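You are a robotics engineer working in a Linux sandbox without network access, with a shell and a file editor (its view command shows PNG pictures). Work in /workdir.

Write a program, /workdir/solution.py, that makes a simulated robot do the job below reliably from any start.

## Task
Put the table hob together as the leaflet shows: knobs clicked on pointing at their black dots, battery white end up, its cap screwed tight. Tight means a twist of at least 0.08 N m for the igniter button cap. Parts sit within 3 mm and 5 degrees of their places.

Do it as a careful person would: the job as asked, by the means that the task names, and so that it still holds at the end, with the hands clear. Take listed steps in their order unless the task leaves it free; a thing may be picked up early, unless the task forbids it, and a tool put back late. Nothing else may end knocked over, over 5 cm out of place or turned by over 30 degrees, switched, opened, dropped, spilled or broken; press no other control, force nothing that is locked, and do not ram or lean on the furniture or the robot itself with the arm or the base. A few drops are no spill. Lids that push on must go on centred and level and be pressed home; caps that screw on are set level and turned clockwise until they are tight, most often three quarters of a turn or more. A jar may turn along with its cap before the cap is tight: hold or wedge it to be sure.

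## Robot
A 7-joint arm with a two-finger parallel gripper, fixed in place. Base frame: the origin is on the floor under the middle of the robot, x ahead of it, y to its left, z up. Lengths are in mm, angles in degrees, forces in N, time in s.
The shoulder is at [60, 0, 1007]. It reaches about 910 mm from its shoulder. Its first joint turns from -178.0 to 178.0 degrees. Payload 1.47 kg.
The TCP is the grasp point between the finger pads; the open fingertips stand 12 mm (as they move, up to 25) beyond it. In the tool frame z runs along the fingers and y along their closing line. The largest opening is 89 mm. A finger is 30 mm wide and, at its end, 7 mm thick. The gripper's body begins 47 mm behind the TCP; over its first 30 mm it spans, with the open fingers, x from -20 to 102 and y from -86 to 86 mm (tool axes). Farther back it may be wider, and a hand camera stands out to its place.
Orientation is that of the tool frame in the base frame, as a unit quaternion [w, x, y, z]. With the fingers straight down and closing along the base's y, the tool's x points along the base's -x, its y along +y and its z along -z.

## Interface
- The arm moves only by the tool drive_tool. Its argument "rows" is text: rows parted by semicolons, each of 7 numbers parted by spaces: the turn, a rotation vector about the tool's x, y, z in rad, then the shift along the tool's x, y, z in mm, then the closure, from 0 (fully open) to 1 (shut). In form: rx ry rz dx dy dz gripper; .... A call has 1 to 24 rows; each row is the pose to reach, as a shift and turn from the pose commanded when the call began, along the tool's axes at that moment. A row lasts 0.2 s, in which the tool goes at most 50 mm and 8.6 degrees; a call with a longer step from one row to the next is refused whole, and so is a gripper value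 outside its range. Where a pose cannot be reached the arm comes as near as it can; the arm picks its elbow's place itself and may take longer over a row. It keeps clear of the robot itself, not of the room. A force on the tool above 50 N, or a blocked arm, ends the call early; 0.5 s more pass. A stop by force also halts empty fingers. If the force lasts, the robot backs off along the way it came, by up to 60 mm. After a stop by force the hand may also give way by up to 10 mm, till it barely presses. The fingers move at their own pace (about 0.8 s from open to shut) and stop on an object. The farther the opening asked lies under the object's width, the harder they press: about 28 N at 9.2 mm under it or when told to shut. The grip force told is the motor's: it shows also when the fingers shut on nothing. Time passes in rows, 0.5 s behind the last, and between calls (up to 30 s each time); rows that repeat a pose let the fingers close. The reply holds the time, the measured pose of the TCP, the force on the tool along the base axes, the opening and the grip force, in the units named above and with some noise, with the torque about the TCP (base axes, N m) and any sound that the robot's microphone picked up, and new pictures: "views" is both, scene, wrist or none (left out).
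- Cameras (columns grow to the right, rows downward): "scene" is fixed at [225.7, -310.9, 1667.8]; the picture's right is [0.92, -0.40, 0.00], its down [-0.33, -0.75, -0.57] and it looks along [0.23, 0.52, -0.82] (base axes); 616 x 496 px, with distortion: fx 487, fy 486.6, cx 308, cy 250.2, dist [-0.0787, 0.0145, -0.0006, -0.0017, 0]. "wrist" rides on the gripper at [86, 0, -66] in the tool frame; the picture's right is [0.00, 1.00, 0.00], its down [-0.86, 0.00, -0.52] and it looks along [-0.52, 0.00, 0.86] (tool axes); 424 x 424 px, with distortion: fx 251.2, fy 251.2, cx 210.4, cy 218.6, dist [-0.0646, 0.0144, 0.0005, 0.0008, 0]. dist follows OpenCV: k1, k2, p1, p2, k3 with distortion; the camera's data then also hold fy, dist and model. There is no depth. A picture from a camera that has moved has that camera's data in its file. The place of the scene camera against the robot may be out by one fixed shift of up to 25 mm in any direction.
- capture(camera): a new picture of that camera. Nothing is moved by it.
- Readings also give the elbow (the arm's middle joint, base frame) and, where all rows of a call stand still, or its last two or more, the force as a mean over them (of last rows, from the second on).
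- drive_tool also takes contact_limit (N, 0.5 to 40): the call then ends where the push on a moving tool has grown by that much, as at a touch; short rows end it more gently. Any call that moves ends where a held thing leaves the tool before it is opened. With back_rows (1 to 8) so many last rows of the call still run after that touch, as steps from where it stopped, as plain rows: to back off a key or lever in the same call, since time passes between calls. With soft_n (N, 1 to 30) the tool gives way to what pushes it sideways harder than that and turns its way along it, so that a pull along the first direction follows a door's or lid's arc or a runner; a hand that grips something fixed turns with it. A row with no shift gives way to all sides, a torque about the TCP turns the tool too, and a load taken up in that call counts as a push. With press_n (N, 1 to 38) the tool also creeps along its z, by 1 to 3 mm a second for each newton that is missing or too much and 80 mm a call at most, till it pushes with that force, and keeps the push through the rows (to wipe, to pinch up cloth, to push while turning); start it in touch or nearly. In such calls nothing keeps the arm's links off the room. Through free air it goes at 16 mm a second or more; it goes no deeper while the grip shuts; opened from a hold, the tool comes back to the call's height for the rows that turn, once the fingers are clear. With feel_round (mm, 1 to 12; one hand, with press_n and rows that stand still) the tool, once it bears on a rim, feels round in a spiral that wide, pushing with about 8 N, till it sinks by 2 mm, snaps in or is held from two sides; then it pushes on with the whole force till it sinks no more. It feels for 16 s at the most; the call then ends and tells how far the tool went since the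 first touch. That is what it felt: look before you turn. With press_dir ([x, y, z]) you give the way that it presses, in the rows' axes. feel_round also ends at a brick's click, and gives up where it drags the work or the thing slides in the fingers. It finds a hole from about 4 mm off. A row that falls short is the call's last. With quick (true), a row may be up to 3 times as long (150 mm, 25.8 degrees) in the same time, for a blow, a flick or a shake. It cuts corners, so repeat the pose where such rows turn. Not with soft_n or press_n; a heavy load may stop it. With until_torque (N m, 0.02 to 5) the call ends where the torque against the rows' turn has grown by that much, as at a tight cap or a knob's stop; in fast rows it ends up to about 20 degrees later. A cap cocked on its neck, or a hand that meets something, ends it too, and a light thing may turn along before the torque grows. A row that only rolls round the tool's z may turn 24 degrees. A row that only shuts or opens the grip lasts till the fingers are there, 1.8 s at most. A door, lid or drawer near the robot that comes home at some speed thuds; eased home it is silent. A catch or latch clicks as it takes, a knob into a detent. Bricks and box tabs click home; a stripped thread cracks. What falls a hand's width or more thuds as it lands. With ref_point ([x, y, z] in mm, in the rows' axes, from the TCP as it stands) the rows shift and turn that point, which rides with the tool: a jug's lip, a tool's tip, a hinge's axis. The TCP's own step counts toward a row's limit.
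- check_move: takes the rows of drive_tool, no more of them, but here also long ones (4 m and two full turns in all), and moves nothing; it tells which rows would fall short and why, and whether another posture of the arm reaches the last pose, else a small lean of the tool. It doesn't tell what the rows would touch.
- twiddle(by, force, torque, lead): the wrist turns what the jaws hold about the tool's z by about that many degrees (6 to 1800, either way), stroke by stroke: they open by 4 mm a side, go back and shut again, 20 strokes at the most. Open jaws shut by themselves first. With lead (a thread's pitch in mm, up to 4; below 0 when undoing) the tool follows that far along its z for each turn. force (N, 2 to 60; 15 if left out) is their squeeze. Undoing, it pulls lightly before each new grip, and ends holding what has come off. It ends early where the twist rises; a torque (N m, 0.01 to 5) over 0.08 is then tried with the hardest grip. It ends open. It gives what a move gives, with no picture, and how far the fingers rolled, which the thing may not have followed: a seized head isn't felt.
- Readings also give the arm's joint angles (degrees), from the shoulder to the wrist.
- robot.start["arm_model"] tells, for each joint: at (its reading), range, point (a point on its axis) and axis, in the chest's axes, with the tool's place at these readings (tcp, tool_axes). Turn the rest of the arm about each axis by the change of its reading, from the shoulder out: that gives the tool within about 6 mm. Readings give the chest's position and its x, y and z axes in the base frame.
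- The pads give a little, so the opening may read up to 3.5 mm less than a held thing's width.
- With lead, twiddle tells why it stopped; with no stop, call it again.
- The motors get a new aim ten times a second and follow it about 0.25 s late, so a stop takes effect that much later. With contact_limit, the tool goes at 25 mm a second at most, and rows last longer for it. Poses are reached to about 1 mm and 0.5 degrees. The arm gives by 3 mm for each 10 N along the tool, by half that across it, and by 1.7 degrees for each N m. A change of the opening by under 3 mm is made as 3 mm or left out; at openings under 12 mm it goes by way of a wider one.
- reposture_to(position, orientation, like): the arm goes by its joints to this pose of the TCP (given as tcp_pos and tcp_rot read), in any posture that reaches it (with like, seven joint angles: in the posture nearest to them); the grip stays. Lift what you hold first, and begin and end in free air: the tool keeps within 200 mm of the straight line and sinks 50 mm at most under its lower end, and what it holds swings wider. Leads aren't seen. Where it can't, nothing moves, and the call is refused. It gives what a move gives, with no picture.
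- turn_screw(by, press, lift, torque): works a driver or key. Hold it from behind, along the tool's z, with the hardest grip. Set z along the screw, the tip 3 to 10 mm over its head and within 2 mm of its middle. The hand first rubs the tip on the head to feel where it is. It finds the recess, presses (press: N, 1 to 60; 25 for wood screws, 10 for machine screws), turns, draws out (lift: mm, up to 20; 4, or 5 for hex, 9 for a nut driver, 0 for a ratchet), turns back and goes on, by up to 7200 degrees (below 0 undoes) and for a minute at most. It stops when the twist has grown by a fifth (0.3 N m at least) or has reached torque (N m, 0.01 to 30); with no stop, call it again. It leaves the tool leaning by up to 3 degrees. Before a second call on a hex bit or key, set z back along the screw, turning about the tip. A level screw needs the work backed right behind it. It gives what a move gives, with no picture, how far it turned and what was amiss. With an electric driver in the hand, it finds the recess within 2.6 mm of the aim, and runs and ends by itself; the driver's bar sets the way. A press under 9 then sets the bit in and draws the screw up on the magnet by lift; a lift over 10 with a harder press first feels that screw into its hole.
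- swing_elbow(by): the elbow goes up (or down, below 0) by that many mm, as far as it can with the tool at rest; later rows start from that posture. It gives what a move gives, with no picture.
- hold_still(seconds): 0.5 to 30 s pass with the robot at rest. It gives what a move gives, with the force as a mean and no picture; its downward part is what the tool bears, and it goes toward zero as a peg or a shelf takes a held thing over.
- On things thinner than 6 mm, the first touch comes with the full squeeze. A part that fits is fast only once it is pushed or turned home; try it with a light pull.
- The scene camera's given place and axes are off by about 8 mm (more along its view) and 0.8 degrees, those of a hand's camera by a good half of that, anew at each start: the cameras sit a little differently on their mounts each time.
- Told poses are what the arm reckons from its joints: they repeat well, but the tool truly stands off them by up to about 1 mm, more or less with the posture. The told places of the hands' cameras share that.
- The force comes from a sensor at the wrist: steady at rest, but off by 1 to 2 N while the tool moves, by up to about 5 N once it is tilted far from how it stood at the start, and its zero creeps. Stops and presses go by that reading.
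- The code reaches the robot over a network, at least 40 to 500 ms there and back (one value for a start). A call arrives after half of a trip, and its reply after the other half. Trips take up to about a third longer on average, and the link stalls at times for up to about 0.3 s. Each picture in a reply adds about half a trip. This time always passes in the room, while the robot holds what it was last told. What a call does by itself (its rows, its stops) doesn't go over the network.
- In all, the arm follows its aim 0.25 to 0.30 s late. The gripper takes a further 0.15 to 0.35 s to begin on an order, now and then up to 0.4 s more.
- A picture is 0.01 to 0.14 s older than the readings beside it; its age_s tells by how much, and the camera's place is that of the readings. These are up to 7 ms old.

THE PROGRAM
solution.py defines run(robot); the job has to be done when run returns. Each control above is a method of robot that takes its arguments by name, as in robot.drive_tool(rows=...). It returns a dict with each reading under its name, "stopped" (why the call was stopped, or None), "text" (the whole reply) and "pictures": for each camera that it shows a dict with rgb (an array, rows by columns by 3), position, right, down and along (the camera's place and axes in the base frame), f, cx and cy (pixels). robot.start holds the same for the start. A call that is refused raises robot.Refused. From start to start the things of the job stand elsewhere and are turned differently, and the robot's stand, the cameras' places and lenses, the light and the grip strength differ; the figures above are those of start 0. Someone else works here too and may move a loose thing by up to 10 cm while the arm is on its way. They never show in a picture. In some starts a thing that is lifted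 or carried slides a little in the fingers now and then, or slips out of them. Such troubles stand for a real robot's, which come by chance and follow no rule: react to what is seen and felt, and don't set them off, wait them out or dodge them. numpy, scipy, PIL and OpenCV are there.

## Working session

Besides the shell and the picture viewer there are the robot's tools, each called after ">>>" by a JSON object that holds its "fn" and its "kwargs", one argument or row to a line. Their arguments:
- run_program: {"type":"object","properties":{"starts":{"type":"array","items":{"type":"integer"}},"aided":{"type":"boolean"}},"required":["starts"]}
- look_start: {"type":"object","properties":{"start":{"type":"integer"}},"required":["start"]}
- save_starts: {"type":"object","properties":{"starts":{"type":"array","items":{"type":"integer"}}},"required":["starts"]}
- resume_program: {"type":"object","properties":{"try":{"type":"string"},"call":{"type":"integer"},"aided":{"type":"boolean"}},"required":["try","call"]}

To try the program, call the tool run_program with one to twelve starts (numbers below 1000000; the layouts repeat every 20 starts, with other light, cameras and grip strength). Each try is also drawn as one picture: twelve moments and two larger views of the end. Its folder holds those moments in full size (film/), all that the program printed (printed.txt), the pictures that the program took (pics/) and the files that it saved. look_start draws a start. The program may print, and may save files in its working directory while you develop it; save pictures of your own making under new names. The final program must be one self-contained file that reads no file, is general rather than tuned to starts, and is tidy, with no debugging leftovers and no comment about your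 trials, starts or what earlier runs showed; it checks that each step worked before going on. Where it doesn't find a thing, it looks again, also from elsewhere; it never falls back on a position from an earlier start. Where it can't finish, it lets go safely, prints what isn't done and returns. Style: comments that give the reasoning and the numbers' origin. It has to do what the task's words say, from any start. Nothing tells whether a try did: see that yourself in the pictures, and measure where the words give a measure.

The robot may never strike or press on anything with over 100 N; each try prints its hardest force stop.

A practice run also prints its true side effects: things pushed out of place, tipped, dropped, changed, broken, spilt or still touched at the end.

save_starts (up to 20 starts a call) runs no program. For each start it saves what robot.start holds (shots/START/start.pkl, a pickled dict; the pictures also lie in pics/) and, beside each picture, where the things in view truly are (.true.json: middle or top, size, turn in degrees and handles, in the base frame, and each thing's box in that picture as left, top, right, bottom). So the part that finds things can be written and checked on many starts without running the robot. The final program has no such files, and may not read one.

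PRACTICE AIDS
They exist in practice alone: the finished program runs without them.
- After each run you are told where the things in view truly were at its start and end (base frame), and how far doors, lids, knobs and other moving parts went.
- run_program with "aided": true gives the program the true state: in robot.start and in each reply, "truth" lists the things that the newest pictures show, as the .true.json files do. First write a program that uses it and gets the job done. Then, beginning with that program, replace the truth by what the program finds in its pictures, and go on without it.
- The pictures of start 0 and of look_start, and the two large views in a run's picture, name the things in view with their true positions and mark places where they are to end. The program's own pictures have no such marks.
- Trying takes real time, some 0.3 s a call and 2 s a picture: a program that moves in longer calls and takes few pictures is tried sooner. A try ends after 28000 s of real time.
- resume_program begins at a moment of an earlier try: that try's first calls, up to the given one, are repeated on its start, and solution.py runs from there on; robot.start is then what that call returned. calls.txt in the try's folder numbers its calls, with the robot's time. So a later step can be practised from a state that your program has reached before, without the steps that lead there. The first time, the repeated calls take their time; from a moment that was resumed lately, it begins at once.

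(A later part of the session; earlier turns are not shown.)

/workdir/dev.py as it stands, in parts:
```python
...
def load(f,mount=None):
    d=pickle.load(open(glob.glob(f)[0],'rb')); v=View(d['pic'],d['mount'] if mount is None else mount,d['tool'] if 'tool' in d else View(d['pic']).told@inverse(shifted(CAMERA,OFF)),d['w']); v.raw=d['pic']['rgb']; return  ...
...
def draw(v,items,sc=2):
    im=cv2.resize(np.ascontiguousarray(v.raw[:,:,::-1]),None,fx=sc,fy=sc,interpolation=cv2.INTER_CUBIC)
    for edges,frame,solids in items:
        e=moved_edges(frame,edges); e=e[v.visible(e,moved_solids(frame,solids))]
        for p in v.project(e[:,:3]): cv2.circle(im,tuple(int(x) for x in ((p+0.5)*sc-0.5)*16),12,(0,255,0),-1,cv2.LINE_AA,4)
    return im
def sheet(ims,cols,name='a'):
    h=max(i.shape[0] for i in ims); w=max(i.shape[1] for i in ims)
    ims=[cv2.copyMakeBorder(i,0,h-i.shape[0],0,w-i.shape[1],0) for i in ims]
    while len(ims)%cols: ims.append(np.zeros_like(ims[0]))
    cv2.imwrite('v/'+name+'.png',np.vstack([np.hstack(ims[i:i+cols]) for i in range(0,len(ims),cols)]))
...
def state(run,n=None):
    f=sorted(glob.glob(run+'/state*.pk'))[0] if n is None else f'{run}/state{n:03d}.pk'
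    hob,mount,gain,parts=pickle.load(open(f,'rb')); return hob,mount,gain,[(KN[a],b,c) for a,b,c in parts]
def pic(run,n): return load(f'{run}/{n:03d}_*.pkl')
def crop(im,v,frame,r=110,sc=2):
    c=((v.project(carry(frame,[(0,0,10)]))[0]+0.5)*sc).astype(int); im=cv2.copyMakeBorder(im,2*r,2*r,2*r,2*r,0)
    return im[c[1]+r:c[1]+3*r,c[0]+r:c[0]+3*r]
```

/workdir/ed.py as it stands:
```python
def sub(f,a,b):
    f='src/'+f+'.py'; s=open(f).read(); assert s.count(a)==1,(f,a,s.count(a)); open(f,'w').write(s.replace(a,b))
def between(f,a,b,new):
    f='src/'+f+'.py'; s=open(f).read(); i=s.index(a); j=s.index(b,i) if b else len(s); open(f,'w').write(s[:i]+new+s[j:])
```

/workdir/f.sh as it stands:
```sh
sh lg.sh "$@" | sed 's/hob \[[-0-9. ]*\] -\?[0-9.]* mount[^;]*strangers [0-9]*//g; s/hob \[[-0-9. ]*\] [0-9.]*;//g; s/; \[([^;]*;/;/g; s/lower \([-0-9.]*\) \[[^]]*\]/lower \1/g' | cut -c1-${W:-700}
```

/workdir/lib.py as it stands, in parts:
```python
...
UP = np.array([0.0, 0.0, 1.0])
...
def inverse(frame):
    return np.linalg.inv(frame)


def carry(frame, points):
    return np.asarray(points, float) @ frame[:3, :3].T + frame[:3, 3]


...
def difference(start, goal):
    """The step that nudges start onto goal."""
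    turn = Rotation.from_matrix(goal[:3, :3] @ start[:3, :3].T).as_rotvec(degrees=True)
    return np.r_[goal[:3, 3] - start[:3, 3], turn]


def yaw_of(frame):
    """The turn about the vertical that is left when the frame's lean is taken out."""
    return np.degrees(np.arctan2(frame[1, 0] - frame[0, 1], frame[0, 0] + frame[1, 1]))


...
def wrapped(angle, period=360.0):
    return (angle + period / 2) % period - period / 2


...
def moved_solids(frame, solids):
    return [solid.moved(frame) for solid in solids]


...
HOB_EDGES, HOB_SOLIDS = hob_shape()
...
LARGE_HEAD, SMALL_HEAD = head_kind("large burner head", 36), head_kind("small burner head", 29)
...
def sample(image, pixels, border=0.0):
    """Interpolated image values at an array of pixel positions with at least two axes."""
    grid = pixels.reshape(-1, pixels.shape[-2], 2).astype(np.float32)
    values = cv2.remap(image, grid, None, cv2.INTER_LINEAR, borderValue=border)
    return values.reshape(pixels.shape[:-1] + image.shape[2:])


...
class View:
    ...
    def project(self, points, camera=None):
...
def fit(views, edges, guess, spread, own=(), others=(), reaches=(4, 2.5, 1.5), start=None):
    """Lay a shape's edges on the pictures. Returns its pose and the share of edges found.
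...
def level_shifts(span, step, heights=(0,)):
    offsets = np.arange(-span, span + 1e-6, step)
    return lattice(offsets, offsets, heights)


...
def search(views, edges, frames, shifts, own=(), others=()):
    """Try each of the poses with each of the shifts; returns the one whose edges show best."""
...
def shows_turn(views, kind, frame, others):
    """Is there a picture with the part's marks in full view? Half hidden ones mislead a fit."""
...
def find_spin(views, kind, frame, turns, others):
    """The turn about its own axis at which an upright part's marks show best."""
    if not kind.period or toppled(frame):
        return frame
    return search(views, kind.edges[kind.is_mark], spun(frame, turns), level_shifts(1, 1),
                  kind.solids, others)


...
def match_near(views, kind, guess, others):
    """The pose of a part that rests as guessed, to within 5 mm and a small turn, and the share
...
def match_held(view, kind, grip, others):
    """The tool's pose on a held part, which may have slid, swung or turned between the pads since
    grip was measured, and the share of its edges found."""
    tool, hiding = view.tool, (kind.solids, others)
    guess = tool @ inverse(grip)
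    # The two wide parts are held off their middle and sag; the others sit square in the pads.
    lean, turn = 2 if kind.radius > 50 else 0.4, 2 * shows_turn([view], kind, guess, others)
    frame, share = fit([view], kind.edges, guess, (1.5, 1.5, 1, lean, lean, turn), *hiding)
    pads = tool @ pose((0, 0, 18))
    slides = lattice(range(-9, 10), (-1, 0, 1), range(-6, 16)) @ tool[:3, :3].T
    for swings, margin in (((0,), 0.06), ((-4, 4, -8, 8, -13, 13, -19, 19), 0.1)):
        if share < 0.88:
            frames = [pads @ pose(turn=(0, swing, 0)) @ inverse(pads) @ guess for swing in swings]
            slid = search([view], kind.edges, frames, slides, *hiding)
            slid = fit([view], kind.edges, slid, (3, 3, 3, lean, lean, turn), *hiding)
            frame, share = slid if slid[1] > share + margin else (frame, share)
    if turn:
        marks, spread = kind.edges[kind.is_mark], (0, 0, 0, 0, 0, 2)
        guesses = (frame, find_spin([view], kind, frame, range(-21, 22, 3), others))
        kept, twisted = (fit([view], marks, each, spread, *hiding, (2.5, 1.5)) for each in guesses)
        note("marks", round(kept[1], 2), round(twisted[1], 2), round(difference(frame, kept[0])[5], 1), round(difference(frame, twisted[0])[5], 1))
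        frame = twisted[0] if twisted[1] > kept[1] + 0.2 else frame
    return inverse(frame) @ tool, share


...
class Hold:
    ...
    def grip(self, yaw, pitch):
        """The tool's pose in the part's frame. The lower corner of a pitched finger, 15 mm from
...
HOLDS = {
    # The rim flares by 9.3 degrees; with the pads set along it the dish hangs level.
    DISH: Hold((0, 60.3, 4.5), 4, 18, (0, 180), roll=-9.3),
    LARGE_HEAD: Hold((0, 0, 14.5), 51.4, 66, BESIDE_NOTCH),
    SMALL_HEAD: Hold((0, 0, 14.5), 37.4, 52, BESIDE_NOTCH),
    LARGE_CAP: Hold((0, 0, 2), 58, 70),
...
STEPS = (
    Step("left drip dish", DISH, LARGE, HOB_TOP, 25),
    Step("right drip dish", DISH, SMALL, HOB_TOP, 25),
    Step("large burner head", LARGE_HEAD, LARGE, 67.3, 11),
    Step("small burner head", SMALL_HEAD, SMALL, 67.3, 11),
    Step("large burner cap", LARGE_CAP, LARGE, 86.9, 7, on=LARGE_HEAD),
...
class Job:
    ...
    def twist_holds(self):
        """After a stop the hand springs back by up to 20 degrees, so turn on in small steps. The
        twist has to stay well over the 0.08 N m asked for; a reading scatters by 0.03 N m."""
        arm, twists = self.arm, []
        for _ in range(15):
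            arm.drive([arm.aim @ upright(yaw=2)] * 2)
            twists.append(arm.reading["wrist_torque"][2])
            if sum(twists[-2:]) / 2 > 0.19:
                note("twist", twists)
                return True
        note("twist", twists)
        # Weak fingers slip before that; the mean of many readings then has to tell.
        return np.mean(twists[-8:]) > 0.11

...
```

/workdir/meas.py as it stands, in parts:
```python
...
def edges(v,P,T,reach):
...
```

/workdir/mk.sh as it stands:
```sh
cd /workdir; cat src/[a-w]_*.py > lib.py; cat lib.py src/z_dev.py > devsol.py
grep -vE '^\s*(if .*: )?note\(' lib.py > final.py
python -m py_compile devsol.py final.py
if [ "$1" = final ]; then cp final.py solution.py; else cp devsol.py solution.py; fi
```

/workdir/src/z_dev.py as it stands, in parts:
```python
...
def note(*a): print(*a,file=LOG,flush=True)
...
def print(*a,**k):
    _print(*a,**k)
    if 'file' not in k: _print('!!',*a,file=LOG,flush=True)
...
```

```bash
cd /workdir && cat t48.py; cat sm.py; cat g.sh; ls runs | tail -8; ls runs/034* | head -30
```

```text
import glob,re,numpy as np
from dev import *
# slips
for r in sorted(glob.glob('runs/0[1-9]*')):
    try: L=open(r+'/log.txt').read()
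    except: continue
    steps=re.split(r'(?=STEP )',L)
    for i,s in enumerate(steps[:-1]):
        if ('slipped out' in s) and 'forced' not in s and 'DROP' not in s:
            m=re.search(r'SLIP at (\[.*?\])',s); n=re.search(r'PARTS (\d+)',steps[i+1])
            if not n: continue
            sts=sorted(glob.glob(r+'/state*.pk')); j=[int(x[-6:-3]) for x in sts].index(int(n.group(1)))
            try: hob,_,_,A=state(r,int(sts[j-1][-6:-3])); B=state(r,int(sts[j][-6:-3]))[3]
            except Exception as e: continue
            name=re.match(r'STEP (.*) \d+ [\d.]+',s).group(1); k=[k for k in KIT if k.name in name][0]
            loc=lambda f:(inverse(hob)@f)
            a=[loc(f) for kk,f,se in A if kk is k and not se]; b=[loc(f) for kk,f,se in B if kk is k and not se]
            stop=carry(inverse(hob),eval(m.group(1))).round() if m else None
            print(r[5:],name,'stop',stop,'from',[x[:2,3].round().astype(int).tolist() for x in a],'to',[(*x[:3,3].round().astype(int).tolist(),round(tilt_of(x))) for x in b])
print()
# head turns: held turn total vs final confirm turn
for r in sorted(glob.glob('runs/0[23]*')):
    try: L=open(r+'/log.txt').read()
    except: continue
    for s in re.split(r'(?=STEP )',L):
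        if not re.match(r'STEP \w+ burner head',s): continue
        h=[(float(x.split()[-1]),float(y)) for x,y in re.findall(r'held \[(.*?)\] ([\d.]+)',s)]; c=re.findall(r'confirm \[(.*?)\] ([\d.]+) (\d)',s); g=re.search(r'gripped \S+ (\S+)',s)
        if h and c and (abs(sum(a for a,b in h if b>0.5))>1.5 or float(c[-1][0].split()[1])>2): print(r[5:],s[5:10],g and g.group(1),h,c)
import sys,re,glob
# prints only what is out of the ordinary in each run's log
for run in sorted(sum((glob.glob('runs/'+a+'*') for a in sys.argv[1:]),[]),key=lambda r:(r.split('_')[0],int(r.split('start')[1]))):
    log=open(run+'/log.txt').read(); out=[]
    for blk in log.split('STEP ')[1:]:
        L=blk.split('\n'); odd=[]
        for l in L[1:]:
            l=re.sub(r' +',' ',l).replace('[ ','[').replace(' ]',']').strip(); n=re.match(r'(\[\d+\] )?',l).group(); m=l[len(n):]; v=[float(x) for x in re.findall(r'-?\d+\.?\d*',m)]
            k=m.split(' ')[0]
            if k=='!!' and 'together' not in m and 'Not done' not in m or k in('SLIP','short','feel','set','DROP','turn') or k=='HEARD' and 'snap' not in m: odd.append(l[:70])
            elif k=='look' and (v[3]<0.72 or max(map(abs,v[:3]))>2): odd.append(l)
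            elif k=='held' and (v[6]<0.6 or max(map(abs,v[:6]))>2.5): odd.append(l)
            elif k=='confirm' and (v[2]<0.6 or v[0]>1.7 or v[1]>2): odd.append(l)
            elif k=='gripped' and v[2]>12: odd.append(l)
            elif k=='push' and v[0]>30: odd.append(l)
            elif k=='PARTS' and 'missing []' not in m: odd.append(m[m.index('missing'):])
        if odd: out.append('  '+L[0]+': '+'; '.join(odd))
    tw=re.findall(r'twist (\[.*\])',log); st=re.findall(r'stroke (\d+)',log)
    print(run[5:],'OK' if 'together' in log else 'FAIL',re.findall(r'WALL (\d+ cpu \d+)',log),'strokes',sum(map(int,st)),len(tw),tw[-1:]); print('\n'.join(out))
# terse log of the steps that match a regex
W=2000 sh f.sh $1 | grep -E "^STEP ($2)" | sed 's/sweep [-A-Za-z0-9]*;/s/g; s/check would[^;]*;[^;]*;/c/g; s/PARTS [0-9]* hob[^;]*missing/missing/; s/PARTS [0-9]*  missing \[\];//; s/marks [^;]*;//g; s/^STEP //; s/burner //g' | cut -c1-${W:-420}
034_start84
034_start85
034_start86
034_start87
034_start88
034_start89
034_start90
034_start96
runs/034_start80:
001_find_hob.pkl
002_tour.pkl
003_tour.pkl
004_tour.pkl
005_tour.pkl
006_tour.pkl
007_tour.pkl
008_tour.pkl
009_tour.pkl
010_tour.pkl
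011_pick.pkl
012_check_grip.pkl
013_finish.pkl
014_pick.pkl
015_check_grip.pkl
016_finish.pkl
017_pick.pkl
018_check_grip.pkl
019_finish.pkl
020_pick.pkl
021_check_grip.pkl
022_check_grip.pkl
023_finish.pkl
024_pick.pkl
025_check_grip.pkl
026_finish.pkl
027_pick.pkl
028_check_grip.pkl
029_finish.pkl
```

```bash
cd /workdir && python t48.py 2>&1 | tail -70
```

```text
017_start10 left pan support stop [-205.  -10.  179.] from [[-274, 26], [282, 136]] to [(-255, 13, 0, 0), (283, 136, 0, 0)]
017_start13 right pan support stop [234.  19. 176.] from [[285, 41], [-297, 74]] to [(282, 41, 0, 0)]
017_start15 small burner cap stop [  97. -192.  133.] from [[96, -192]] to [(72, -198, 0, 0)]
017_start15 battery stop [ 107. -121.  140.] from [[25, -231]] to [(53, -200, 7, 90)]
020_start15 right pan support stop [284.  42. 178.] from [[372, 168]] to [(317, 39, 0, 0)]
020_start5 battery stop [  80. -158.  139.] from [[14, -243]] to [(28, -206, 6, 88)]
020_start9 large burner cap stop [-70. -72. 134.] from [[-41, -213]] to [(-53, -154, 0, 0)]
022_start31 large burner head stop [-111. -197.  143.] from [[-112, -200]] to [(-79, -157, 26, 180)]
022_start31 large burner head stop [ 259. -159.  102.] from [[-79, -157]] to [(278, -138, 26, 180)]
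023_start5003 left drip dish stop [-188. -125.  140.] from [[285, -161], [-273, -93]] to [(285, -161, 0, 0), (-240, -119, 0, 0)]
025_start4000 right pan support stop [251.   7. 179.] from [[292, 53], [-314, 16]] to [(252, -20, 0, 0)]
025_start5002 battery stop [ -26. -167.  140.] from [[-120, -216]] to [(-88, -200, 7, 90)]
025_start5003 right drip dish stop [ 330. -207.  130.] from [[-273, -93], [284, -161]] to [(283, -161, 0, 0)]
025_start5003 small burner head stop [ 268. -148.   61.] from [[260, -90]] to [(263, -179, 0, 0)]
026_start4008 small burner cap stop [ 32. -46. 134.] from [[-133, -251]] to [(-31, -174, 13, 180)]
026_start4008 small burner cap stop [-109. -242.  134.] from [[-136, -277]] to [(-84, -224, 13, 180)]
026_start5003 large burner cap stop [ 271. -168.  132.] from [[272, -168]] to [(267, -168, 0, 0)]
026_start5006 large burner cap stop [ -89. -211.  114.] from [[-43, -203]] to [(-91, -197, 13, 180)]
026_start5006 right pan support stop [253.  46. 180.] from [[-270, 16], [324, 132]] to [(266, 45, 0, 0)]
027_start46 left knob stop [-117. -191.  127.] from [[313, -260], [-216, -290]] to [(-131, -211, 0, 0), (312, -260, 0, 0)]
034_start82 right knob stop [  -0. -126.  128.] from [[-122, -274], [120, -150]] to [(495, 90, 17, 8)]
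034_start83 left drip dish stop [-218. -126.  134.] from [[284, -161], [-273, -93]] to [(284, -161, 0, 0), (-274, -96, 0, 0)]
034_start85 left drip dish stop [-243.  -96.  139.] from [[-275, -150], [286, -195]] to [(286, -195, 0, 0), (-271, -148, 0, 0)]
034_start86 igniter button cap stop [139. -83. 138.] from [[159, -288]] to [(254, -150, 15, 90)]
034_start89 right pan support stop [262.  16. 174.] from [[-290, 58], [296, 60]] to [(293, 59, 0, 0)]

020_start9 small 73 [(-1.8, 0.78), (-0.2, 0.74)] [('0.7 0.3', '0.89', '3')]
021_start1000 small 125 [(2.1, 0.82), (0.0, 0.77)] [('0.9 0.1', '0.82', '0')]
022_start24 large 125 [(-2.7, 0.72), (-0.3, 0.72)] [('0.4 2.2', '0.82', '3')]
022_start33 small 55 [(-1.4, 0.8)] [('0.3 2.9', '0.93', '3')]
022_start36 small 107 [(1.6, 0.72)] [('0.5 1.3', '0.88', '3')]
023_start4000 small 125 [(1.8, 0.86)] [('0.6 0.6', '0.84', '3')]
027_start40 small 125 [(1.6, 0.66)] [('0.4 3.3', '0.8', '3')]
034_start80 small 125 [(-3.6, 0.6), (-0.5, 0.59)] [('0.5 3.8', '0.86', '3')]
034_start82 large 73 [(-0.8, 0.79), (-0.8, 0.9)] [('0.6 1. ', '0.8', '3')]
034_start82 small 125 [(1.6, 0.91)] [('0.3 1. ', '0.81', '3')]
034_start86 small 125 [(-5.2, 0.85), (-0.4, 0.91)] [('0.8 0.2', '0.8', '0')]
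034_start89 large 73 [(0.1, 0.74), (0.0, 0.78), (-3.6, 0.72)] [('0.8 2.2', '0.91', '3')]
```

```bash
cd /workdir && ls runs/034_start80 | grep -v pkl; cat > t49.py <<'E'
import glob,re,numpy as np
for r in sorted(glob.glob('runs/0[23]*')):
    try: L=open(r+'/log.txt').read()
    except: continue
    for s in re.split(r'(?=STEP )',L):
        if not re.match(r'STEP \w+ burner head',s): continue
        m=re.findall(r'marks (.*)',s); h=[(float(x.split()[-1]),float(y)) for x,y in re.findall(r'held \[(.*?)\] ([\d.]+)',s)]; c=re.findall(r'confirm \[(.*?)\] ([\d.]+) (\d)',s); g=re.search(r'gripped \S+ (\S+)',s); lk=re.search(r'look \[(.*?)\] (\S+)',s)
        if h and c and (m and (abs(h[0][0])>0.9 or float(c[-1][0].split()[1])>1.5)): print(r[5:],s[5:10],g and g.group(1),'look',lk.group(1).split()[-1],lk.group(2),m,h,c[-1][0].split()[1],c[-1][2])
E
python t49.py; cat dev.py
```

```text
calls.txt
film
film.png
log.txt
pics
printed.txt
solution.py
state010.pk
020_start11 large 73 look 0.5 0.97 ['0.75 0.75 -0.0 -0.0'] [(-1.0, 0.76)] 1. 3
020_start5 large 73 look 0.4 0.96 ['0.8 0.8 -0.1 -0.1'] [(-1.2, 0.84)] 0.5 3
020_start7 large 73 look 1.1 0.96 ['0.4 0.65 0.6 0.6', '0.5 0.55 -0.1 0.0', '0.6 0.7 0.0 0.0'] [(1.0, 0.73), (-1.7, 0.8), (-0.1, 0.78)] 0.6 3
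020_start9 small 73 look -0.6 0.96 ['0.75 0.8 -0.1 -2.5', '0.8 0.8 -0.0 -0.0'] [(-1.8, 0.78), (-0.2, 0.74)] 0.3 3
021_start1000 large 73 look 0.9 0.96 ['0.4 0.55 0.1 -0.2'] [(1.4, 0.74)] 0.2 3
021_start1000 small 125 look 2.2 0.88 ['0.75 0.75 0.1 0.2', '0.8 0.8 0.0 -0.1'] [(2.1, 0.82), (0.0, 0.77)] 0.1 0
021_start5 small 107 look -0.5 0.96 ['0.65 0.75 0.0 0.1'] [(1.3, 0.87)] 0.4 3
022_start21 large 73 look 0.4 0.98 ['0.5 0.65 0.0 -0.2'] [(1.2, 0.78)] 1.6 3
022_start24 large 125 look -0.8 0.97 ['0.35 0.35 -0.2 -0.1', '0.25 0.3 -0.1 -0.0'] [(-2.7, 0.72), (-0.3, 0.72)] 2.2 3
022_start30 large 73 look 0.5 0.98 ['0.4 0.4 0.1 0.1'] [(1.1, 0.7)] 1.1 3
022_start30 small 107 look -0.6 0.9 ['0.7 0.7 0.1 0.1'] [(1.3, 0.74)] 1.1 3
022_start33 large 73 look -0.1 0.98 ['0.55 0.55 -0.0 -0.0'] [(-1.0, 0.77)] 1. 3
022_start33 small 55 look 0.5 0.92 ['0.8 0.8 -0.1 -0.1'] [(-1.4, 0.8)] 2.9 3
022_start34 large 125 look -0.1 0.94 ['0.8 0.8 0.0 0.0'] [(1.2, 0.92)] 0. 0
022_start34 small 107 look -1. 0.99 ['0.75 0.8 0.0 0.1'] [(1.2, 0.85)] 0.8 3
022_start36 large 73 look 0.8 0.96 ['0.6 0.75 -0.0 -0.0'] [(-1.0, 0.8)] 0. 3
022_start36 small 107 look -0.6 0.95 ['0.75 0.75 0.1 -3.2'] [(1.6, 0.72)] 1.3 3
022_start39 large 73 look 0.5 0.99 ['0.75 0.75 -0.0 -0.0'] [(-1.1, 0.81)] 0.3 3
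023_start4000 large 73 look 0.5 0.97 ['0.4 0.6 0.1 0.0'] [(1.3, 0.79)] 1.5 3
023_start4000 small 125 look -1. 0.87 ['0.8 0.8 0.1 0.1'] [(1.8, 0.86)] 0.6 3
023_start4001 large 73 look 0.8 0.98 ['0.35 0.65 -0.2 -2.7', '0.7 0.7 0.0 0.0'] [(-2.4, 0.68), (1.9, 0.77)] 0.4 3
023_start4001 small 107 look -0.6 0.95 ['0.6 0.75 0.0 0.1'] [(1.0, 0.68)] 0. 3
023_start4011 large 73 look 1. 0.97 ['0.65 0.65 -0.0 0.0'] [(-1.0, 0.72)] 1. 3
023_start4011 small 107 look -1.5 0.95 ['0.75 0.75 0.0 0.1'] [(1.2, 0.85)] 1.2 3
023_start5004 large 125 look -0.9 0.95 ['0.8 0.8 0.1 0.1'] [(1.3, 0.83)] 0.1 0
023_start5004 small 107 look -0.6 0.95 ['0.8 0.8 0.0 0.1'] [(1.3, 0.83)] 0.1 3
025_start4000 small 125 look -0.9 0.87 ['0.8 0.8 0.1 0.0'] [(1.4, 0.86)] 0.5 3
025_start5004 large 125 look -1. 0.96 ['0.8 0.8 0.0 0.0'] [(1.1, 0.86)] 0.1 0
025_start5004 small 107 look -0.6 0.92 ['0.8 0.8 0.0 0.0'] [(1.4, 0.83)] 0.3 3
026_start4001 large 73 look 0.8 0.95 ['0.4 0.7 -0.3 -2.6', '0.6 0.7 -0.1 -0.1', '0.6 0.7 -0.3 -0.3'] [(-2.6, 0.64), (2.0, 0.69), (0.1, 0.63)] 0.8 3
026_start4011 small 107 look -1. 0.95 ['0.7 0.75 0.0 0.1'] [(1.2, 0.85)] 1.2 3
026_start5004 large 125 look -1.1 0.96 ['0.8 0.8 0.1 0.1'] [(1.3, 0.83)] 0.2 0
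026_start5004 small 107 look -0.6 0.94 ['0.8 0.8 0.1 0.1'] [(1.5, 0.81)] 0.4 3
026_start5006 small 125 look -0.8 0.91 ['0.75 0.8 0.1 0.1'] [(1.3, 0.89)] 1.9 3
027_start40 small 125 look -0.4 0.87 ['0.75 0.75 0.1 0.2'] [(1.6, 0.66)] 3.3 3
027_start43 small 73 look 1. 0.9 ['0.5 0.6 -0.0 -0.1'] [(-1.0, 0.7)] 0.1 3
027_start46 small 125 look -1.8 0.91 ['0.75 0.8 0.1 0.1'] [(1.3, 0.85)] 0.7 3
027_start53 large 73 look -0.2 0.99 ['0.7 0.75 -0.0 0.0'] [(-1.2, 0.86)] 1.4 3
027_start55 small 73 look -0.7 0.9 ['0.55 0.5 -0.1 -2.5'] [(-1.1, 0.73)] 1.4 3
027_start56 small 107 look -0.7 0.98 ['0.75 0.75 0.0 0.0'] [(1.3, 0.85)] 0.7 3
027_start59 small 73 look 0.9 0.9 ['0.5 0.55 -0.1 -2.5', '0.6 0.6 0.0 -2.3'] [(-1.4, 0.54), (0.1, 0.58)] 0.3 3
034_start80 small 125 look -0.1 0.84 ['0.4 0.55 -0.3 3.0', '0.4 0.5 -0.0 3.3'] [(-3.6, 0.6), (-0.5, 0.59)] 3.8 3
034_start82 small 125 look 0.3 0.91 ['0.8 0.8 0.1 0.1'] [(1.6, 0.91)] 1. 3
034_start84 large 125 look -1. 0.98 ['0.8 0.8 0.0 0.0'] [(1.4, 0.75)] 1. 3
034_start86 small 125 look -0.7 0.9 ['0.8 0.8 -0.3 -2.7', '0.8 0.8 -0.0 -2.4'] [(-5.2, 0.85), (-0.4, 0.91)] 0.2 0
034_start88 large 73 look -0.2 0.93 ['0.35 0.4 -0.0 -0.0'] [(-1.1, 0.75)] 1.5 3
034_start89 large 73 look 0.3 0.98 ['0.5 0.7 0.3 0.0', '0.45 0.75 0.2 -0.0', '0.35 0.75 -0.3 -2.7'] [(0.1, 0.74), (0.0, 0.78), (-3.6, 0.72)] 2.2 3
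034_start90 large 73 look 0.8 0.95 ['0.3 0.75 0.2 -2.8', '0.8 0.8 -0.0 -0.0'] [(-2.4, 0.69), (1.8, 0.78)] 0.1 3
034_start96 small 107 look -0.5 0.96 ['0.7 0.8 0.0 0.1'] [(1.4, 0.91)] 0.7 3
exec(open('lib.py').read())
import pickle,glob,json,time,sys
OFF=[0,0,0]
def load(f,mount=None):
    d=pickle.load(open(glob.glob(f)[0],'rb')); v=View(d['pic'],d['mount'] if mount is None else mount,d['tool'] if 'tool' in d else View(d['pic']).told@inverse(shifted(CAMERA,OFF)),d['w']); v.raw=d['pic']['rgb']; return v
def txt(f): return f"({f[0,3]:.1f},{f[1,3]:.1f},{f[2,3]:.1f} yaw {yaw_of(f):.1f} tilt {tilt_of(f):.1f})"
def draw(v,items,sc=2):
    im=cv2.resize(np.ascontiguousarray(v.raw[:,:,::-1]),None,fx=sc,fy=sc,interpolation=cv2.INTER_CUBIC)
    for edges,frame,solids in items:
        e=moved_edges(frame,edges); e=e[v.visible(e,moved_solids(frame,solids))]
        for p in v.project(e[:,:3]): cv2.circle(im,tuple(int(x) for x in ((p+0.5)*sc-0.5)*16),12,(0,255,0),-1,cv2.LINE_AA,4)
    return im
def sheet(ims,cols,name='a'):
    h=max(i.shape[0] for i in ims); w=max(i.shape[1] for i in ims)
    ims=[cv2.copyMakeBorder(i,0,h-i.shape[0],0,w-i.shape[1],0) for i in ims]
    while len(ims)%cols: ims.append(np.zeros_like(ims[0]))
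    cv2.imwrite('v/'+name+'.png',np.vstack([np.hstack(ims[i:i+cols]) for i in range(0,len(ims),cols)]))
def survey(run):
    if glob.glob(run+'/survey.pkl'):
        pics=pickle.load(open(run+'/survey.pkl','rb'))
    else: pics=[pickle.load(open(f,'rb'))['pic'] for f in (sorted(glob.glob(run+'/*_survey.pkl')) or sorted(glob.glob(run+'/*.pkl'))[:10])]
    views=[View(p,np.eye(4),88.8) for p in pics]
    for v,p in zip(views,pics): v.raw=p['rgb']
    hob,_=exact_hob(views[0],rough_hob(views[:1],740)); hob,m,s=calibrate(views,hob)
    return views,hob
NAMES={'drip dish':DISH,'large burner head':LARGE_HEAD,'small burner head':SMALL_HEAD,'large burner cap':LARGE_CAP,'small burner cap':SMALL_CAP,'pan support':SUPPORT,'hob knob':KNOB,'battery':BATTERY,'igniter button cap':IGNITER}
def truth(s):
    d=json.load(open(glob.glob(f'shots/{s%20}/pics/*scene.true.json')[0])); d=d if isinstance(d,list) else d['things']
    return [(NAMES.get(t['name'],t['name']),upright(*t['centre'][:2],740,t['yaw'])) for t in d]
KN={k.name:k for k in KIT}
def state(run,n=None):
    f=sorted(glob.glob(run+'/state*.pk'))[0] if n is None else f'{run}/state{n:03d}.pk'
    hob,mount,gain,parts=pickle.load(open(f,'rb')); return hob,mount,gain,[(KN[a],b,c) for a,b,c in parts]
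def pic(run,n): return load(f'{run}/{n:03d}_*.pkl')
def crop(im,v,frame,r=110,sc=2):
    c=((v.project(carry(frame,[(0,0,10)]))[0]+0.5)*sc).astype(int); im=cv2.copyMakeBorder(im,2*r,2*r,2*r,2*r,0)
    return im[c[1]+r:c[1]+3*r,c[0]+r:c[0]+3*r]
```

```bash
cd /workdir && cp -r src src_034 && python - <<'E'
exec(open('ed.py').read())
between('f_parts','    # The two wide parts are held off their middle and sag;','    frame, share = fit([view], kind.edges, guess, (1.5','''    marked = shows_turn([view], kind, guess, others)
    # The two wide parts are held off their middle and sag; the others sit square in the pads.
    lean, turn = (2, 2 * marked) if kind.radius > 50 else (0.4, 0)
''')
between('f_parts','    if turn:\n        marks, spread','    return inverse(frame) @ tool, share','''    if marked:
        # The fingers throw shadows on the marks, so a turn counts only where most of them agree.
        marks = kind.edges[kind.is_mark]
        guesses = ((frame, 0.01), (find_spin([view], kind, frame, range(-21, 22, 3), others), 2))
        kept, twisted = (fit([view], marks, each, (0, 0, 0, 0, 0, spread), *hiding, (2.5, 1.5))
                         for each, spread in guesses)
        note("marks", round(kept[1], 2), round(twisted[1], 2), round(difference(frame, twisted[0])[5], 1))
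        frame = twisted[0] if twisted[1] > max(kept[1] + 0.2, 0.62) else frame
''')
sub('i_job','''        # Weak fingers slip before that; the mean of many readings then has to tell.
        return np.mean(twists[-8:]) > 0.11''','''        # Weak fingers slip before that; the highest mean of six readings in a row then tells.
        return np.convolve(twists, np.ones(6) / 6, "valid").max() > 0.12''')
E
sh mk.sh; cat > t50.py <<'E'
import re
from dev import *
rows=[]
for r in sorted(glob.glob('runs/0[23]*')):
    try: L=open(r+'/log.txt').read()
    except: continue
    if int(r[5:8])<22: continue
    for s in re.split(r'(?=STEP )',L):
        m=re.match(r'STEP (\w+) burner head',s)
        if not m or 'DROP' in s or '!!' in s: continue
        kind=LARGE_HEAD if m.group(1)=='large' else SMALL_HEAD
        h=[(float(x.split()[-1]),float(y)) for x,y in re.findall(r'held \[(.*?)\] ([\d.]+)',s)]; g=re.search(r'gripped \S+ (\S+) (\S+)',s)
        ns=[int(x) for x in re.findall(r'\[(\d+)\] ',s)]
        files=[glob.glob(f'{r}/{n:03d}_*.pkl') for n in ns]
        files=[f[0] for f in files if f]
        cg=[f for f in files if 'check_grip' in f]; fi=[f for f in files if 'finish' in f or 'seen_in' in f]
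        if not(h and g and cg and fi) or int(g.group(2))>3: continue
        hob=state(r)[0]; seat=hob@[st for st in STEPS if st.kind is kind][0].seat
        # signed final turn from all later pictures that show the notch
        later=sorted(f for f in glob.glob(r+'/*.pkl') if int(f.split('/')[-1][:3])>=int(fi[0].split('/')[-1][:3]) and ('finish' in f or 'review' in f))
        es=[]
        for f in [fi[-1]]:
            v=load(f); hs=moved_solids(hob,HOB_SOLIDS)
            if shows_turn([v],kind,seat,hs):
                fr,sh=fit([v],kind.edges,seat,(2,2,0.1,0,0,3),kind.solids,hs)
                fr=find_spin([v],kind,fr,range(-6,7,2),hs); fr,sh=fit([v],kind.edges,fr,(2,2,0.1,0,0,3),kind.solids,hs); es.append(wrapped(yaw_of(fr)-yaw_of(seat)))
        if not es: continue
        c=sum(a for a,b in h if b>0.5); t=c+es[0]
        grip0=HOLDS[kind].grip(int(g.group(1)),0); grip=grip0
        for f in cg:
            v=load(f); g2,sh=match_held(v,kind,grip,[])
            if sh>0.5: grip=g2
        cn=wrapped(yaw_of(v.tool@inverse(grip))-yaw_of(v.tool@inverse(grip0)))
        rows.append((es[0],t,t-cn))
        if max(abs(np.array(rows[-1])))>2: print(r[5:],m.group(1),g.group(1),'old',round(es[0],1),'none',round(t,1),'new',round(t-cn,1),round(sh,2))
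a=np.abs(rows); print(len(a),a.mean(0),a.max(0),(a>2.5).sum(0))
E
sed -i 's/^exec(open(.lib.py.).read())/note=lambda *a:None\nexec(open("lib.py").read())/' dev.py; head -3 dev.py; time python t50.py
```

```text
note=lambda *a:None
exec(open("lib.py").read())
import pickle,glob,json,time,sys
022_start24 large 125 old -2.7 none -5.7 new -5.7 0.66
022_start28 large 73 old 2.6 none 2.2 new 2.2 0.64
022_start30 small 107 old -2.4 none -1.1 new -1.1 0.66
022_start33 small 55 old 3.6 none 2.2 new 2.2 0.76
023_start4000 small 125 old -0.6 none 1.2 new -2.1 0.64
023_start5004 large 125 old -0.7 none 0.6 new -2.2 0.76
025_start5004 large 125 old -0.7 none 0.4 new -2.4 0.77
026_start5004 large 125 old -3.0 none -1.7 new -4.5 0.76
027_start40 small 125 old -3.8 none -2.2 new -2.2 0.53
027_start46 small 125 old -3.1 none -1.8 new -5.0 0.77
027_start53 large 73 old 1.5 none 0.3 new 3.1 0.76
027_start53 small 55 old 3.4 none 2.8 new 2.8 0.74
027_start56 small 107 old -0.9 none 0.4 new 2.9 0.79
027_start58 large 73 old 0.6 none -0.2 new 2.5 0.72
034_start80 small 125 old 4.2 none 0.1 new 0.1 0.66
034_start81 large 73 old 0.9 none 0.1 new 2.7 0.75
034_start82 large 73 old -1.0 none -2.6 new -2.6 0.84
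034_start84 large 125 old -1.1 none 0.3 new -2.4 0.65
034_start86 small 125 old -2.3 none -7.9 new -2.0 0.91
034_start89 large 73 old 2.5 none -1.0 new -1.0 0.77
89 [0.99132055 0.83996056 1.06724015] [4.19069992 7.90319311 5.69493792] [8 4 9]
real	0m21.700s
user	0m19.634s
sys	0m2.051s
```

```bash
cd /workdir && cat runs/034_start86/printed.txt | head -20; ls runs/034_start86/pics | head -5; ls runs/034_start86/film | head -30; sh g.sh 034_start86 "small burner head"; sh g.sh 022_start24 "large burner head"; grep -A12 "STEP large burner head" runs/022_start24/log.txt
```

```text
igniter button cap: it slipped out
The hob is together.
000_scene.json
000_scene.png
000_wrist.json
000_wrist.png
005_wrist.json
00_0s.png
01_26s.png
02_71s.png
03_96s.png
04_122s.png
05_178s.png
06_223s.png
07_321s.png
08_400s.png
09_499s.png
10_694s.png
11_767s.png
small head 0 146.2;plan 9.2 [(116, 0, 231), (152, 0, 455)] 0 0;[20] look [0.2 0.2 -0.7] 0.9 60 89;gripped 37.6 125 0;[21] held [0.4 -0.4 0.6 0.1 0.1 -5.2] 0.85;[22] held [0 0 -0.1 0 0.1 -0.4] 0.91;lower 0.0 True;[23] confirm [0.8 0.2] 0.8 0
large head 0 108.9;plan 8.8 [(-157, 0, 270), (155, 0, 460)] 0 0;[17] look [0.3 0.2 -0.8] 0.97 60 89;gripped 51.5 125 0;carry 124;[18] held [-0.3 -0.1 0.6 0.3 -0.1 -2.7] 0.72;[19] held [0.1 0.1 -0.1 0.2 -0.1 -0.3] 0.72;lower 5.7 True;lower 0.1 True;[20] confirm [0.4 2.2] 0.82 3
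STEP large burner head 0 108.9
plan 8.8 [(-157, 0, 270), (155, 0, 460)] 0 0
[17] look [ 0.3  0.2 -0.8] 0.97 60 89
gripped 51.5 125 0
carry 124
[18] marks 0.35 0.35 -0.2 -0.1
held [-0.3 -0.1  0.6  0.3 -0.1 -2.7] 0.72
hob [ 0.1 -0. ] 0.8
[19] marks 0.25 0.3 -0.1 -0.0
held [ 0.1  0.1 -0.1  0.2 -0.1 -0.3] 0.72
hob [0.2 0.1] 0.74
lower 5.7 [-1.0, 0.6, -1.5] True
lower 0.1 [0.5, 1.1, -0.3] True
```

```bash
cd /workdir && cat > t51.py <<'E'
from dev import *
ims=[]
for r,kind,yaw,a,b in (('runs/034_start86',SMALL_HEAD,125,21,23),('runs/022_start24',LARGE_HEAD,125,18,20),('runs/034_start80',SMALL_HEAD,125,21,23),('runs/027_start46',SMALL_HEAD,125,None,None)):
    if a is None: continue
    v=pic(r,a); f=v.tool@inverse(HOLDS[kind].grip(yaw,0)); f=fit([v],kind.edges,f,(1.5,1.5,1,.4,.4,0),kind.solids)[0]
    ims.append(crop(draw(v,[(kind.edges[kind.is_mark],f,kind.solids)],4),v,f,220,4))
for r,kind,yaw,a,b in (('runs/034_start86',SMALL_HEAD,125,21,23),('runs/022_start24',LARGE_HEAD,125,18,20),('runs/034_start80',SMALL_HEAD,125,21,23)):
    v=pic(r,b); hob=state(r)[0]; seat=hob@[st for st in STEPS if st.kind is kind][0].seat; f=fit([v],kind.edges,seat,(1.5,1.5,.1,0,0,0),kind.solids)[0]
    ims.append(crop(draw(v,[(kind.edges[kind.is_mark],f,kind.solids)],4),v,f,220,4))
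sheet(ims,3)
E
python t51.py
```

```text
(no output)
```

View /workdir/v/a.png

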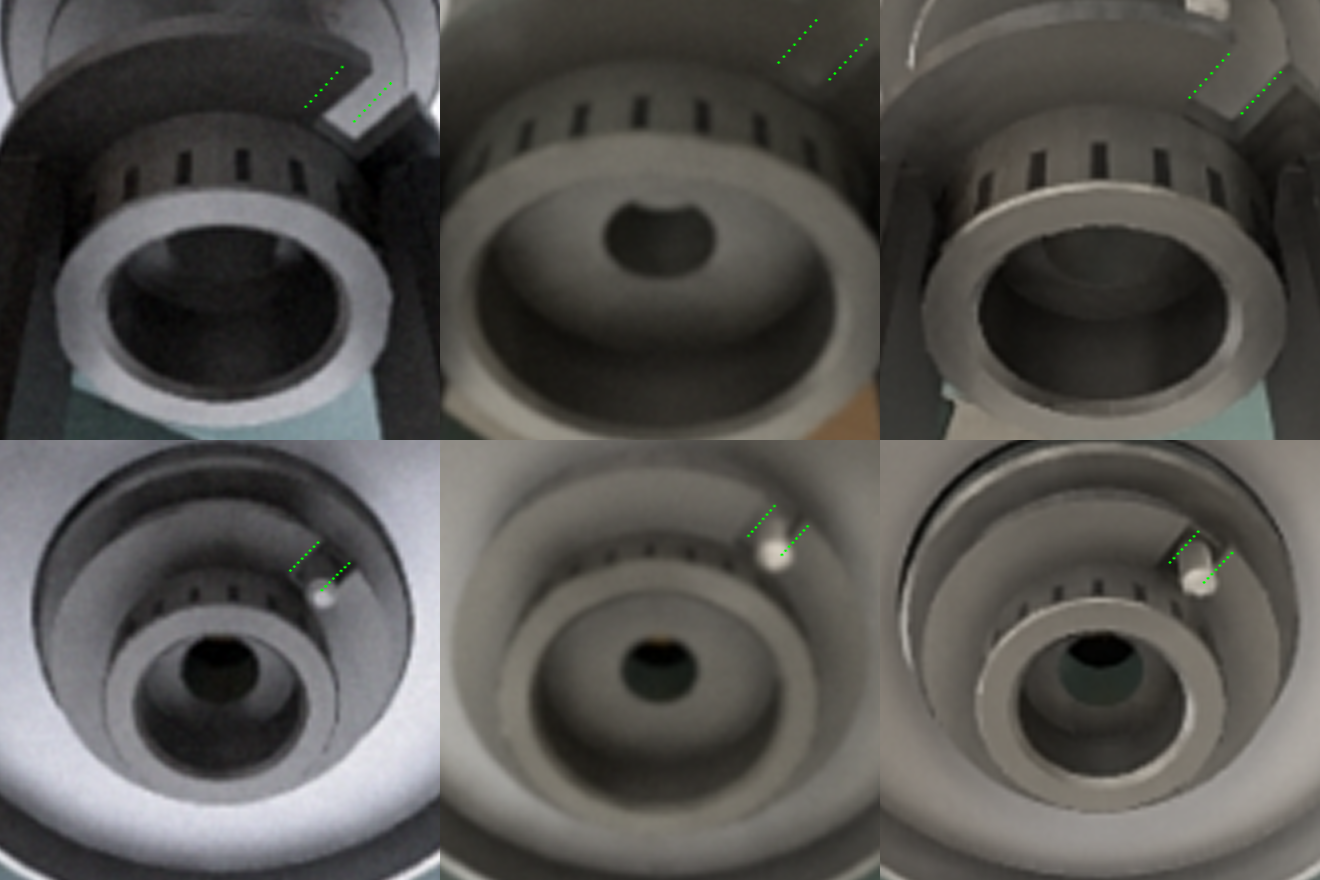

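```bash
cd /workdir && cat > t52.py <<'E'
import re
from dev import *
ang=np.arange(180,360.1,0.25); zs=np.arange(27,11,-0.125)
out={}
for r in sorted(glob.glob('runs/0[23]*')):
    try: L=open(r+'/log.txt').read()
    except: continue
    if int(r[5:8])<22: continue
    for s in re.split(r'(?=STEP )',L):
        m=re.match(r'STEP (\w+) burner head',s)
        if not m or 'DROP' in s or '!!' in s: continue
        kind=LARGE_HEAD if m.group(1)=='large' else SMALL_HEAD
        g=re.search(r'gripped \S+ (\S+) (\S+)',s)
        files=[glob.glob(f'{r}/{int(n):03d}_check_grip.pkl') for n in re.findall(r'\[(\d+)\] ',s)]; cg=[f[0] for f in files if f]
        if not(g and cg) or int(g.group(2))>3 or int(g.group(1))>130: continue
        v=load(cg[0]); f=v.tool@inverse(HOLDS[kind].grip(int(g.group(1)),0)); f,sh=fit([v],kind.edges[~kind.is_mark],f,(1.5,1.5,1,.4,.4,0),kind.solids)
        if sh<0.7: continue
        R=kind.radius-10.3; A,Z=np.meshgrid(np.radians(ang),zs); P=np.dstack([R*np.cos(A),R*np.sin(A),Z])
        im=sample(v.rgb.mean(2),v.project(carry(f,P))); im/=np.median(im)
        out.setdefault((kind.name,int(g.group(1))),[]).append(im)
ims=[]
for k in sorted(out):
    print(k,len(out[k])); im=np.median(out[k],0); ims.append(np.dstack([np.clip(im*140,0,255).astype(np.uint8)]*3))
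    prof=im[(zs>17)&(zs<21)].mean(0); from scipy.signal import find_peaks
    pk,pr=find_peaks(-prof,prominence=0.15,width=2); print('  ',[(round(float(180+0.125*(a+b)),1),round(float((b-a)/4),1)) for a,b in zip(pr['left_ips'],pr['right_ips'])])
    i=pk[len(pk)//2]; col=im[:,i]/((im[:,i-25]+im[:,i+25])/2); d=zs[col<(1+col.min())/2]; print('   z',d.min(),d.max())
sheet(ims,1)
E
python t52.py
```

```text
('large burner head', 73) 29
   [(225.3, 3.8), (238.9, 3.7), (252.6, 3.4), (266.2, 3.3), (280.4, 4.0), (320.7, 29.9)]
   z 19.875 25.25
('large burner head', 125) 5
   [(245.1, 32.0), (279.7, 4.2), (293.3, 3.8), (307.1, 3.6), (321.1, 3.9)]
   z 19.5 24.75
('small burner head', -90) 3
   [(248.8, 21.2), (271.8, 78.3)]
   z 17.75 22.25
('small burner head', 55) 2
   [(215.2, 5.5), (233.8, 6.3), (252.1, 5.1), (300.7, 43.3)]
   z 19.625 24.875
('small burner head', 73) 8
   [(232.4, 5.6), (250.8, 4.6), (270.1, 4.8), (319.1, 44.5)]
   z 19.625 24.75
('small burner head', 107) 13
   [(222.2, 46.3), (269.8, 4.5), (288.7, 4.8), (307.7, 5.0)]
   z 19.5 24.875
('small burner head', 125) 5
   [(241.4, 42.5), (288.0, 5.2), (306.9, 4.2), (325.8, 4.6)]
   z 19.5 24.5
```

View /workdir/v/a.png

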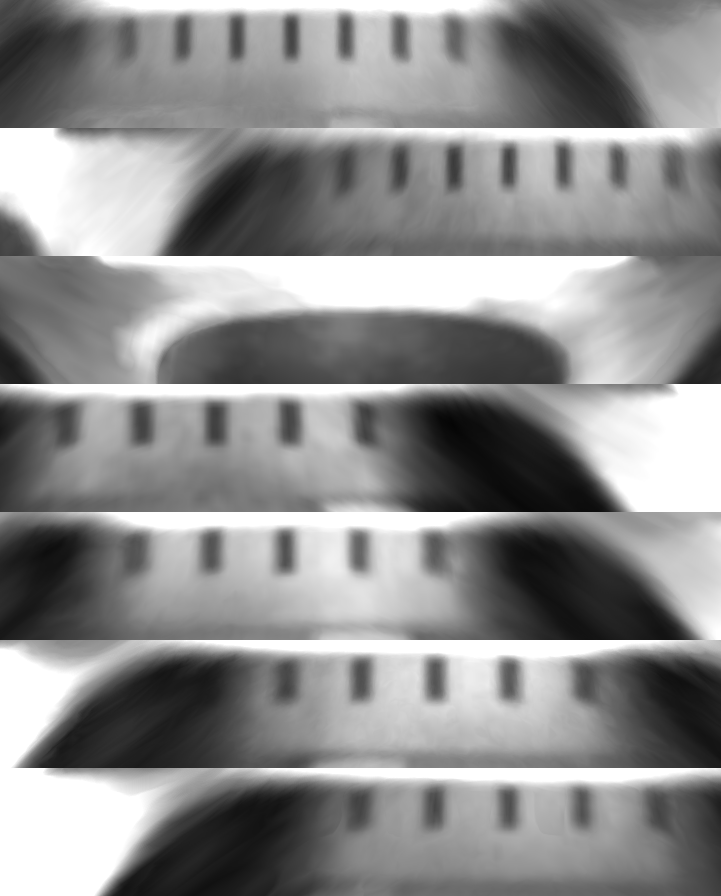

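```bash
cd /workdir && cat > t53.py <<'E'
import re
from dev import *
SLOTS={LARGE_HEAD:26,SMALL_HEAD:19}
def slot(view,kind,frame):
    count=SLOTS[kind]; angles=np.arange(16*count)*2*np.pi/(16*count)
    out=np.c_[np.cos(angles),np.sin(angles),0*angles]
    pixels=view.project(carry(frame,out*(kind.radius-10.3)+22*UP))[None]
    eye=carry(inverse(frame),view.camera[:3,3])[:2]
    weight=np.maximum(out[:,:2]@eye/np.linalg.norm(eye)-0.7,0)*sample(view.mask,pixels)[0]
    light=np.log(sample(view.rgb,pixels)[0].sum(1)+10)
    dark=ndimage.uniform_filter1d(light,16,mode='wrap')-light
    wave=(weight*dark)@np.exp(1j*(count*angles-np.pi/2))/(weight.sum()+1e-6)
    return np.degrees(np.angle(wave))/count,abs(wave)
rows=[]
for r in sorted(glob.glob('runs/0[23]*')):
    try: L=open(r+'/log.txt').read()
    except: continue
    if int(r[5:8])<22: continue
    for s in re.split(r'(?=STEP )',L):
        m=re.match(r'STEP (\w+) burner head',s)
        if not m or 'DROP' in s or '!!' in s: continue
        kind=LARGE_HEAD if m.group(1)=='large' else SMALL_HEAD
        h=[(float(x.split()[-1]),float(y)) for x,y in re.findall(r'held \[(.*?)\] ([\d.]+)',s)]; g=re.search(r'gripped \S+ (\S+) (\S+)',s)
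        files=[glob.glob(f'{r}/{int(n):03d}_*.pkl') for n in re.findall(r'\[(\d+)\] ',s)]; files=[f[0] for f in files if f]
        cg=[f for f in files if 'check_grip' in f]; fi=[f for f in files if 'finish' in f]
        if not(h and g and cg and fi) or int(g.group(2))>3: continue
        hob=state(r)[0]; seat=hob@[st for st in STEPS if st.kind is kind][0].seat
        c=sum(a for a,b in h if b>0.5); E=kind.edges[~kind.is_mark]
        v=load(cg[-1]); f=v.tool@inverse(HOLDS[kind].grip(int(g.group(1)),0)); f=search([v],E,[f],level_shifts(4,1,range(-6,3)),kind.solids); f,sh=fit([v],E,f,(1.5,1.5,1,.4,.4,0),kind.solids); t,a=slot(v,kind,f)
        v=load(fi[-1]); f,sh2=fit([v],E,seat,(2,2,.1,0,0,0),kind.solids); e,b=slot(v,kind,f)
        rows.append((kind is LARGE_HEAD,int(g.group(1)),t,a,c,e,b,t-c-e))
        if abs(t)>1.8 or a<0.08 or b<0.02 or abs(t-c-e)>1.5: print(r[5:],m.group(1),g.group(1),'in hand %.1f (%.2f) applied %.1f final %.1f (%.3f) resid %.1f'%rows[-1][2:],round(sh,2))
R=np.array(rows)
for k in sorted(set(map(tuple,R[:,:2]))):
    x=R[(R[:,:2]==k).all(1)]; print(k,len(x),'t',np.median(x[:,2]).round(2),x[:,2].std().round(2),'amp',x[:,3].min().round(3),x[:,6].min().round(3),'resid',np.median(x[:,7]).round(2),x[:,7].std().round(2))
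E
time python t53.py
```

```text
027_start45 small -90 in hand -9.0 (0.16) applied 0.0 final 9.3 (0.104) resid -18.3 0.72
027_start53 small 55 in hand 2.2 (0.20) applied -0.6 final 3.1 (0.132) resid -0.3 0.72
027_start58 small -90 in hand 8.3 (0.16) applied 0.0 final 8.3 (0.098) resid 0.0 0.82
034_start85 small -90 in hand 8.5 (0.15) applied 0.0 final 9.1 (0.075) resid -0.6 0.85
034_start86 small 125 in hand -9.2 (0.17) applied -5.6 final -3.2 (0.113) resid -0.4 0.83
(np.float64(0.0), np.float64(-90.0)) 3 t 8.3 8.2 amp 0.15 0.075 resid -0.58 8.49
(np.float64(0.0), np.float64(55.0)) 2 t 1.77 0.4 amp 0.172 0.101 resid -0.35 0.01
(np.float64(0.0), np.float64(73.0)) 18 t 0.31 0.43 amp 0.134 0.066 resid 0.18 0.33
(np.float64(0.0), np.float64(107.0)) 17 t -0.03 0.3 amp 0.147 0.067 resid 0.1 0.29
(np.float64(0.0), np.float64(125.0)) 7 t -1.08 2.89 amp 0.147 0.077 resid 0.28 0.32
(np.float64(1.0), np.float64(73.0)) 38 t 0.02 0.52 amp 0.128 0.05 resid 0.14 0.38
(np.float64(1.0), np.float64(125.0)) 6 t -0.8 0.2 amp 0.136 0.061 resid 0.16 0.13
real	0m8.315s
user	0m7.323s
sys	0m1.025s
```

```bash
cd /workdir && sed -i 's/SLOTS={LARGE_HEAD:26,SMALL_HEAD:19}/SLOTS={LARGE_HEAD:27,SMALL_HEAD:20}/; s/kind.radius-10.3)+22/kind.radius-9.6)+22/; s/count\*angles-np.pi\/2/count*angles/' t53.py && python t53.py; cat > t54.py <<'E'
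exec(open('t53.py').read().split('rows=[]')[0])
r='runs/034_start86'; hob,_,_,P=state(r); f=[f for k,f,s in P if k is SMALL_HEAD][0]; k=SMALL_HEAD
v=pic(r,20); f,sh=match_near([v],k,f,[]); print(sh,slot(v,k,f),txt(f))
ims=[crop(draw(v,[(k.edges[k.is_mark],f,k.solids)],4),v,f,220,4)]
for n in (21,22):
    v=pic(r,n); f=v.tool@inverse(HOLDS[k].grip(125,0)); f=fit([v],k.edges,f,(1.5,1.5,1,.4,.4,0),k.solids)[0]; print(slot(v,k,f))
    ims.append(crop(draw(v,[(k.edges[k.is_mark],f,k.solids)],4),v,f,220,4))
sheet(ims,3)
E
python t54.py
```

```text
026_start5009 large 73 in hand -1.9 (0.16) applied 0.1 final -1.5 (0.091) resid -0.5 0.88
027_start46 large 73 in hand -1.9 (0.15) applied -0.3 final -1.6 (0.079) resid -0.0 0.72
034_start86 small 125 in hand -6.9 (0.18) applied -5.6 final -1.0 (0.087) resid -0.3 0.83
034_start89 large 73 in hand -1.9 (0.16) applied -3.5 final 1.9 (0.100) resid -0.3 0.76
(np.float64(0.0), np.float64(-90.0)) 3 t -0.96 0.65 amp 0.151 0.03 resid -0.05 0.45
(np.float64(0.0), np.float64(55.0)) 2 t -0.12 0.42 amp 0.168 0.083 resid -0.42 0.05
(np.float64(0.0), np.float64(73.0)) 18 t -0.57 0.46 amp 0.132 0.045 resid 0.15 0.29
(np.float64(0.0), np.float64(107.0)) 17 t 0.87 0.33 amp 0.14 0.055 resid 0.09 0.32
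(np.float64(0.0), np.float64(125.0)) 7 t 0.77 2.73 amp 0.141 0.066 resid 0.27 0.29
(np.float64(1.0), np.float64(73.0)) 38 t -0.56 0.5 amp 0.102 0.04 resid 0.24 0.39
(np.float64(1.0), np.float64(125.0)) 6 t 0.64 0.09 amp 0.12 0.046 resid 0.19 0.14
0.8962962962962963 (np.float64(0.697783299880588), np.float64(0.07839086969961123)) (366.4,14.2,739.3 yaw -59.3 tilt 0.0)
(np.float64(-6.901955004544273), np.float64(0.18041827271715724))
(np.float64(-6.864975281868067), np.float64(0.17661199369947153))
```

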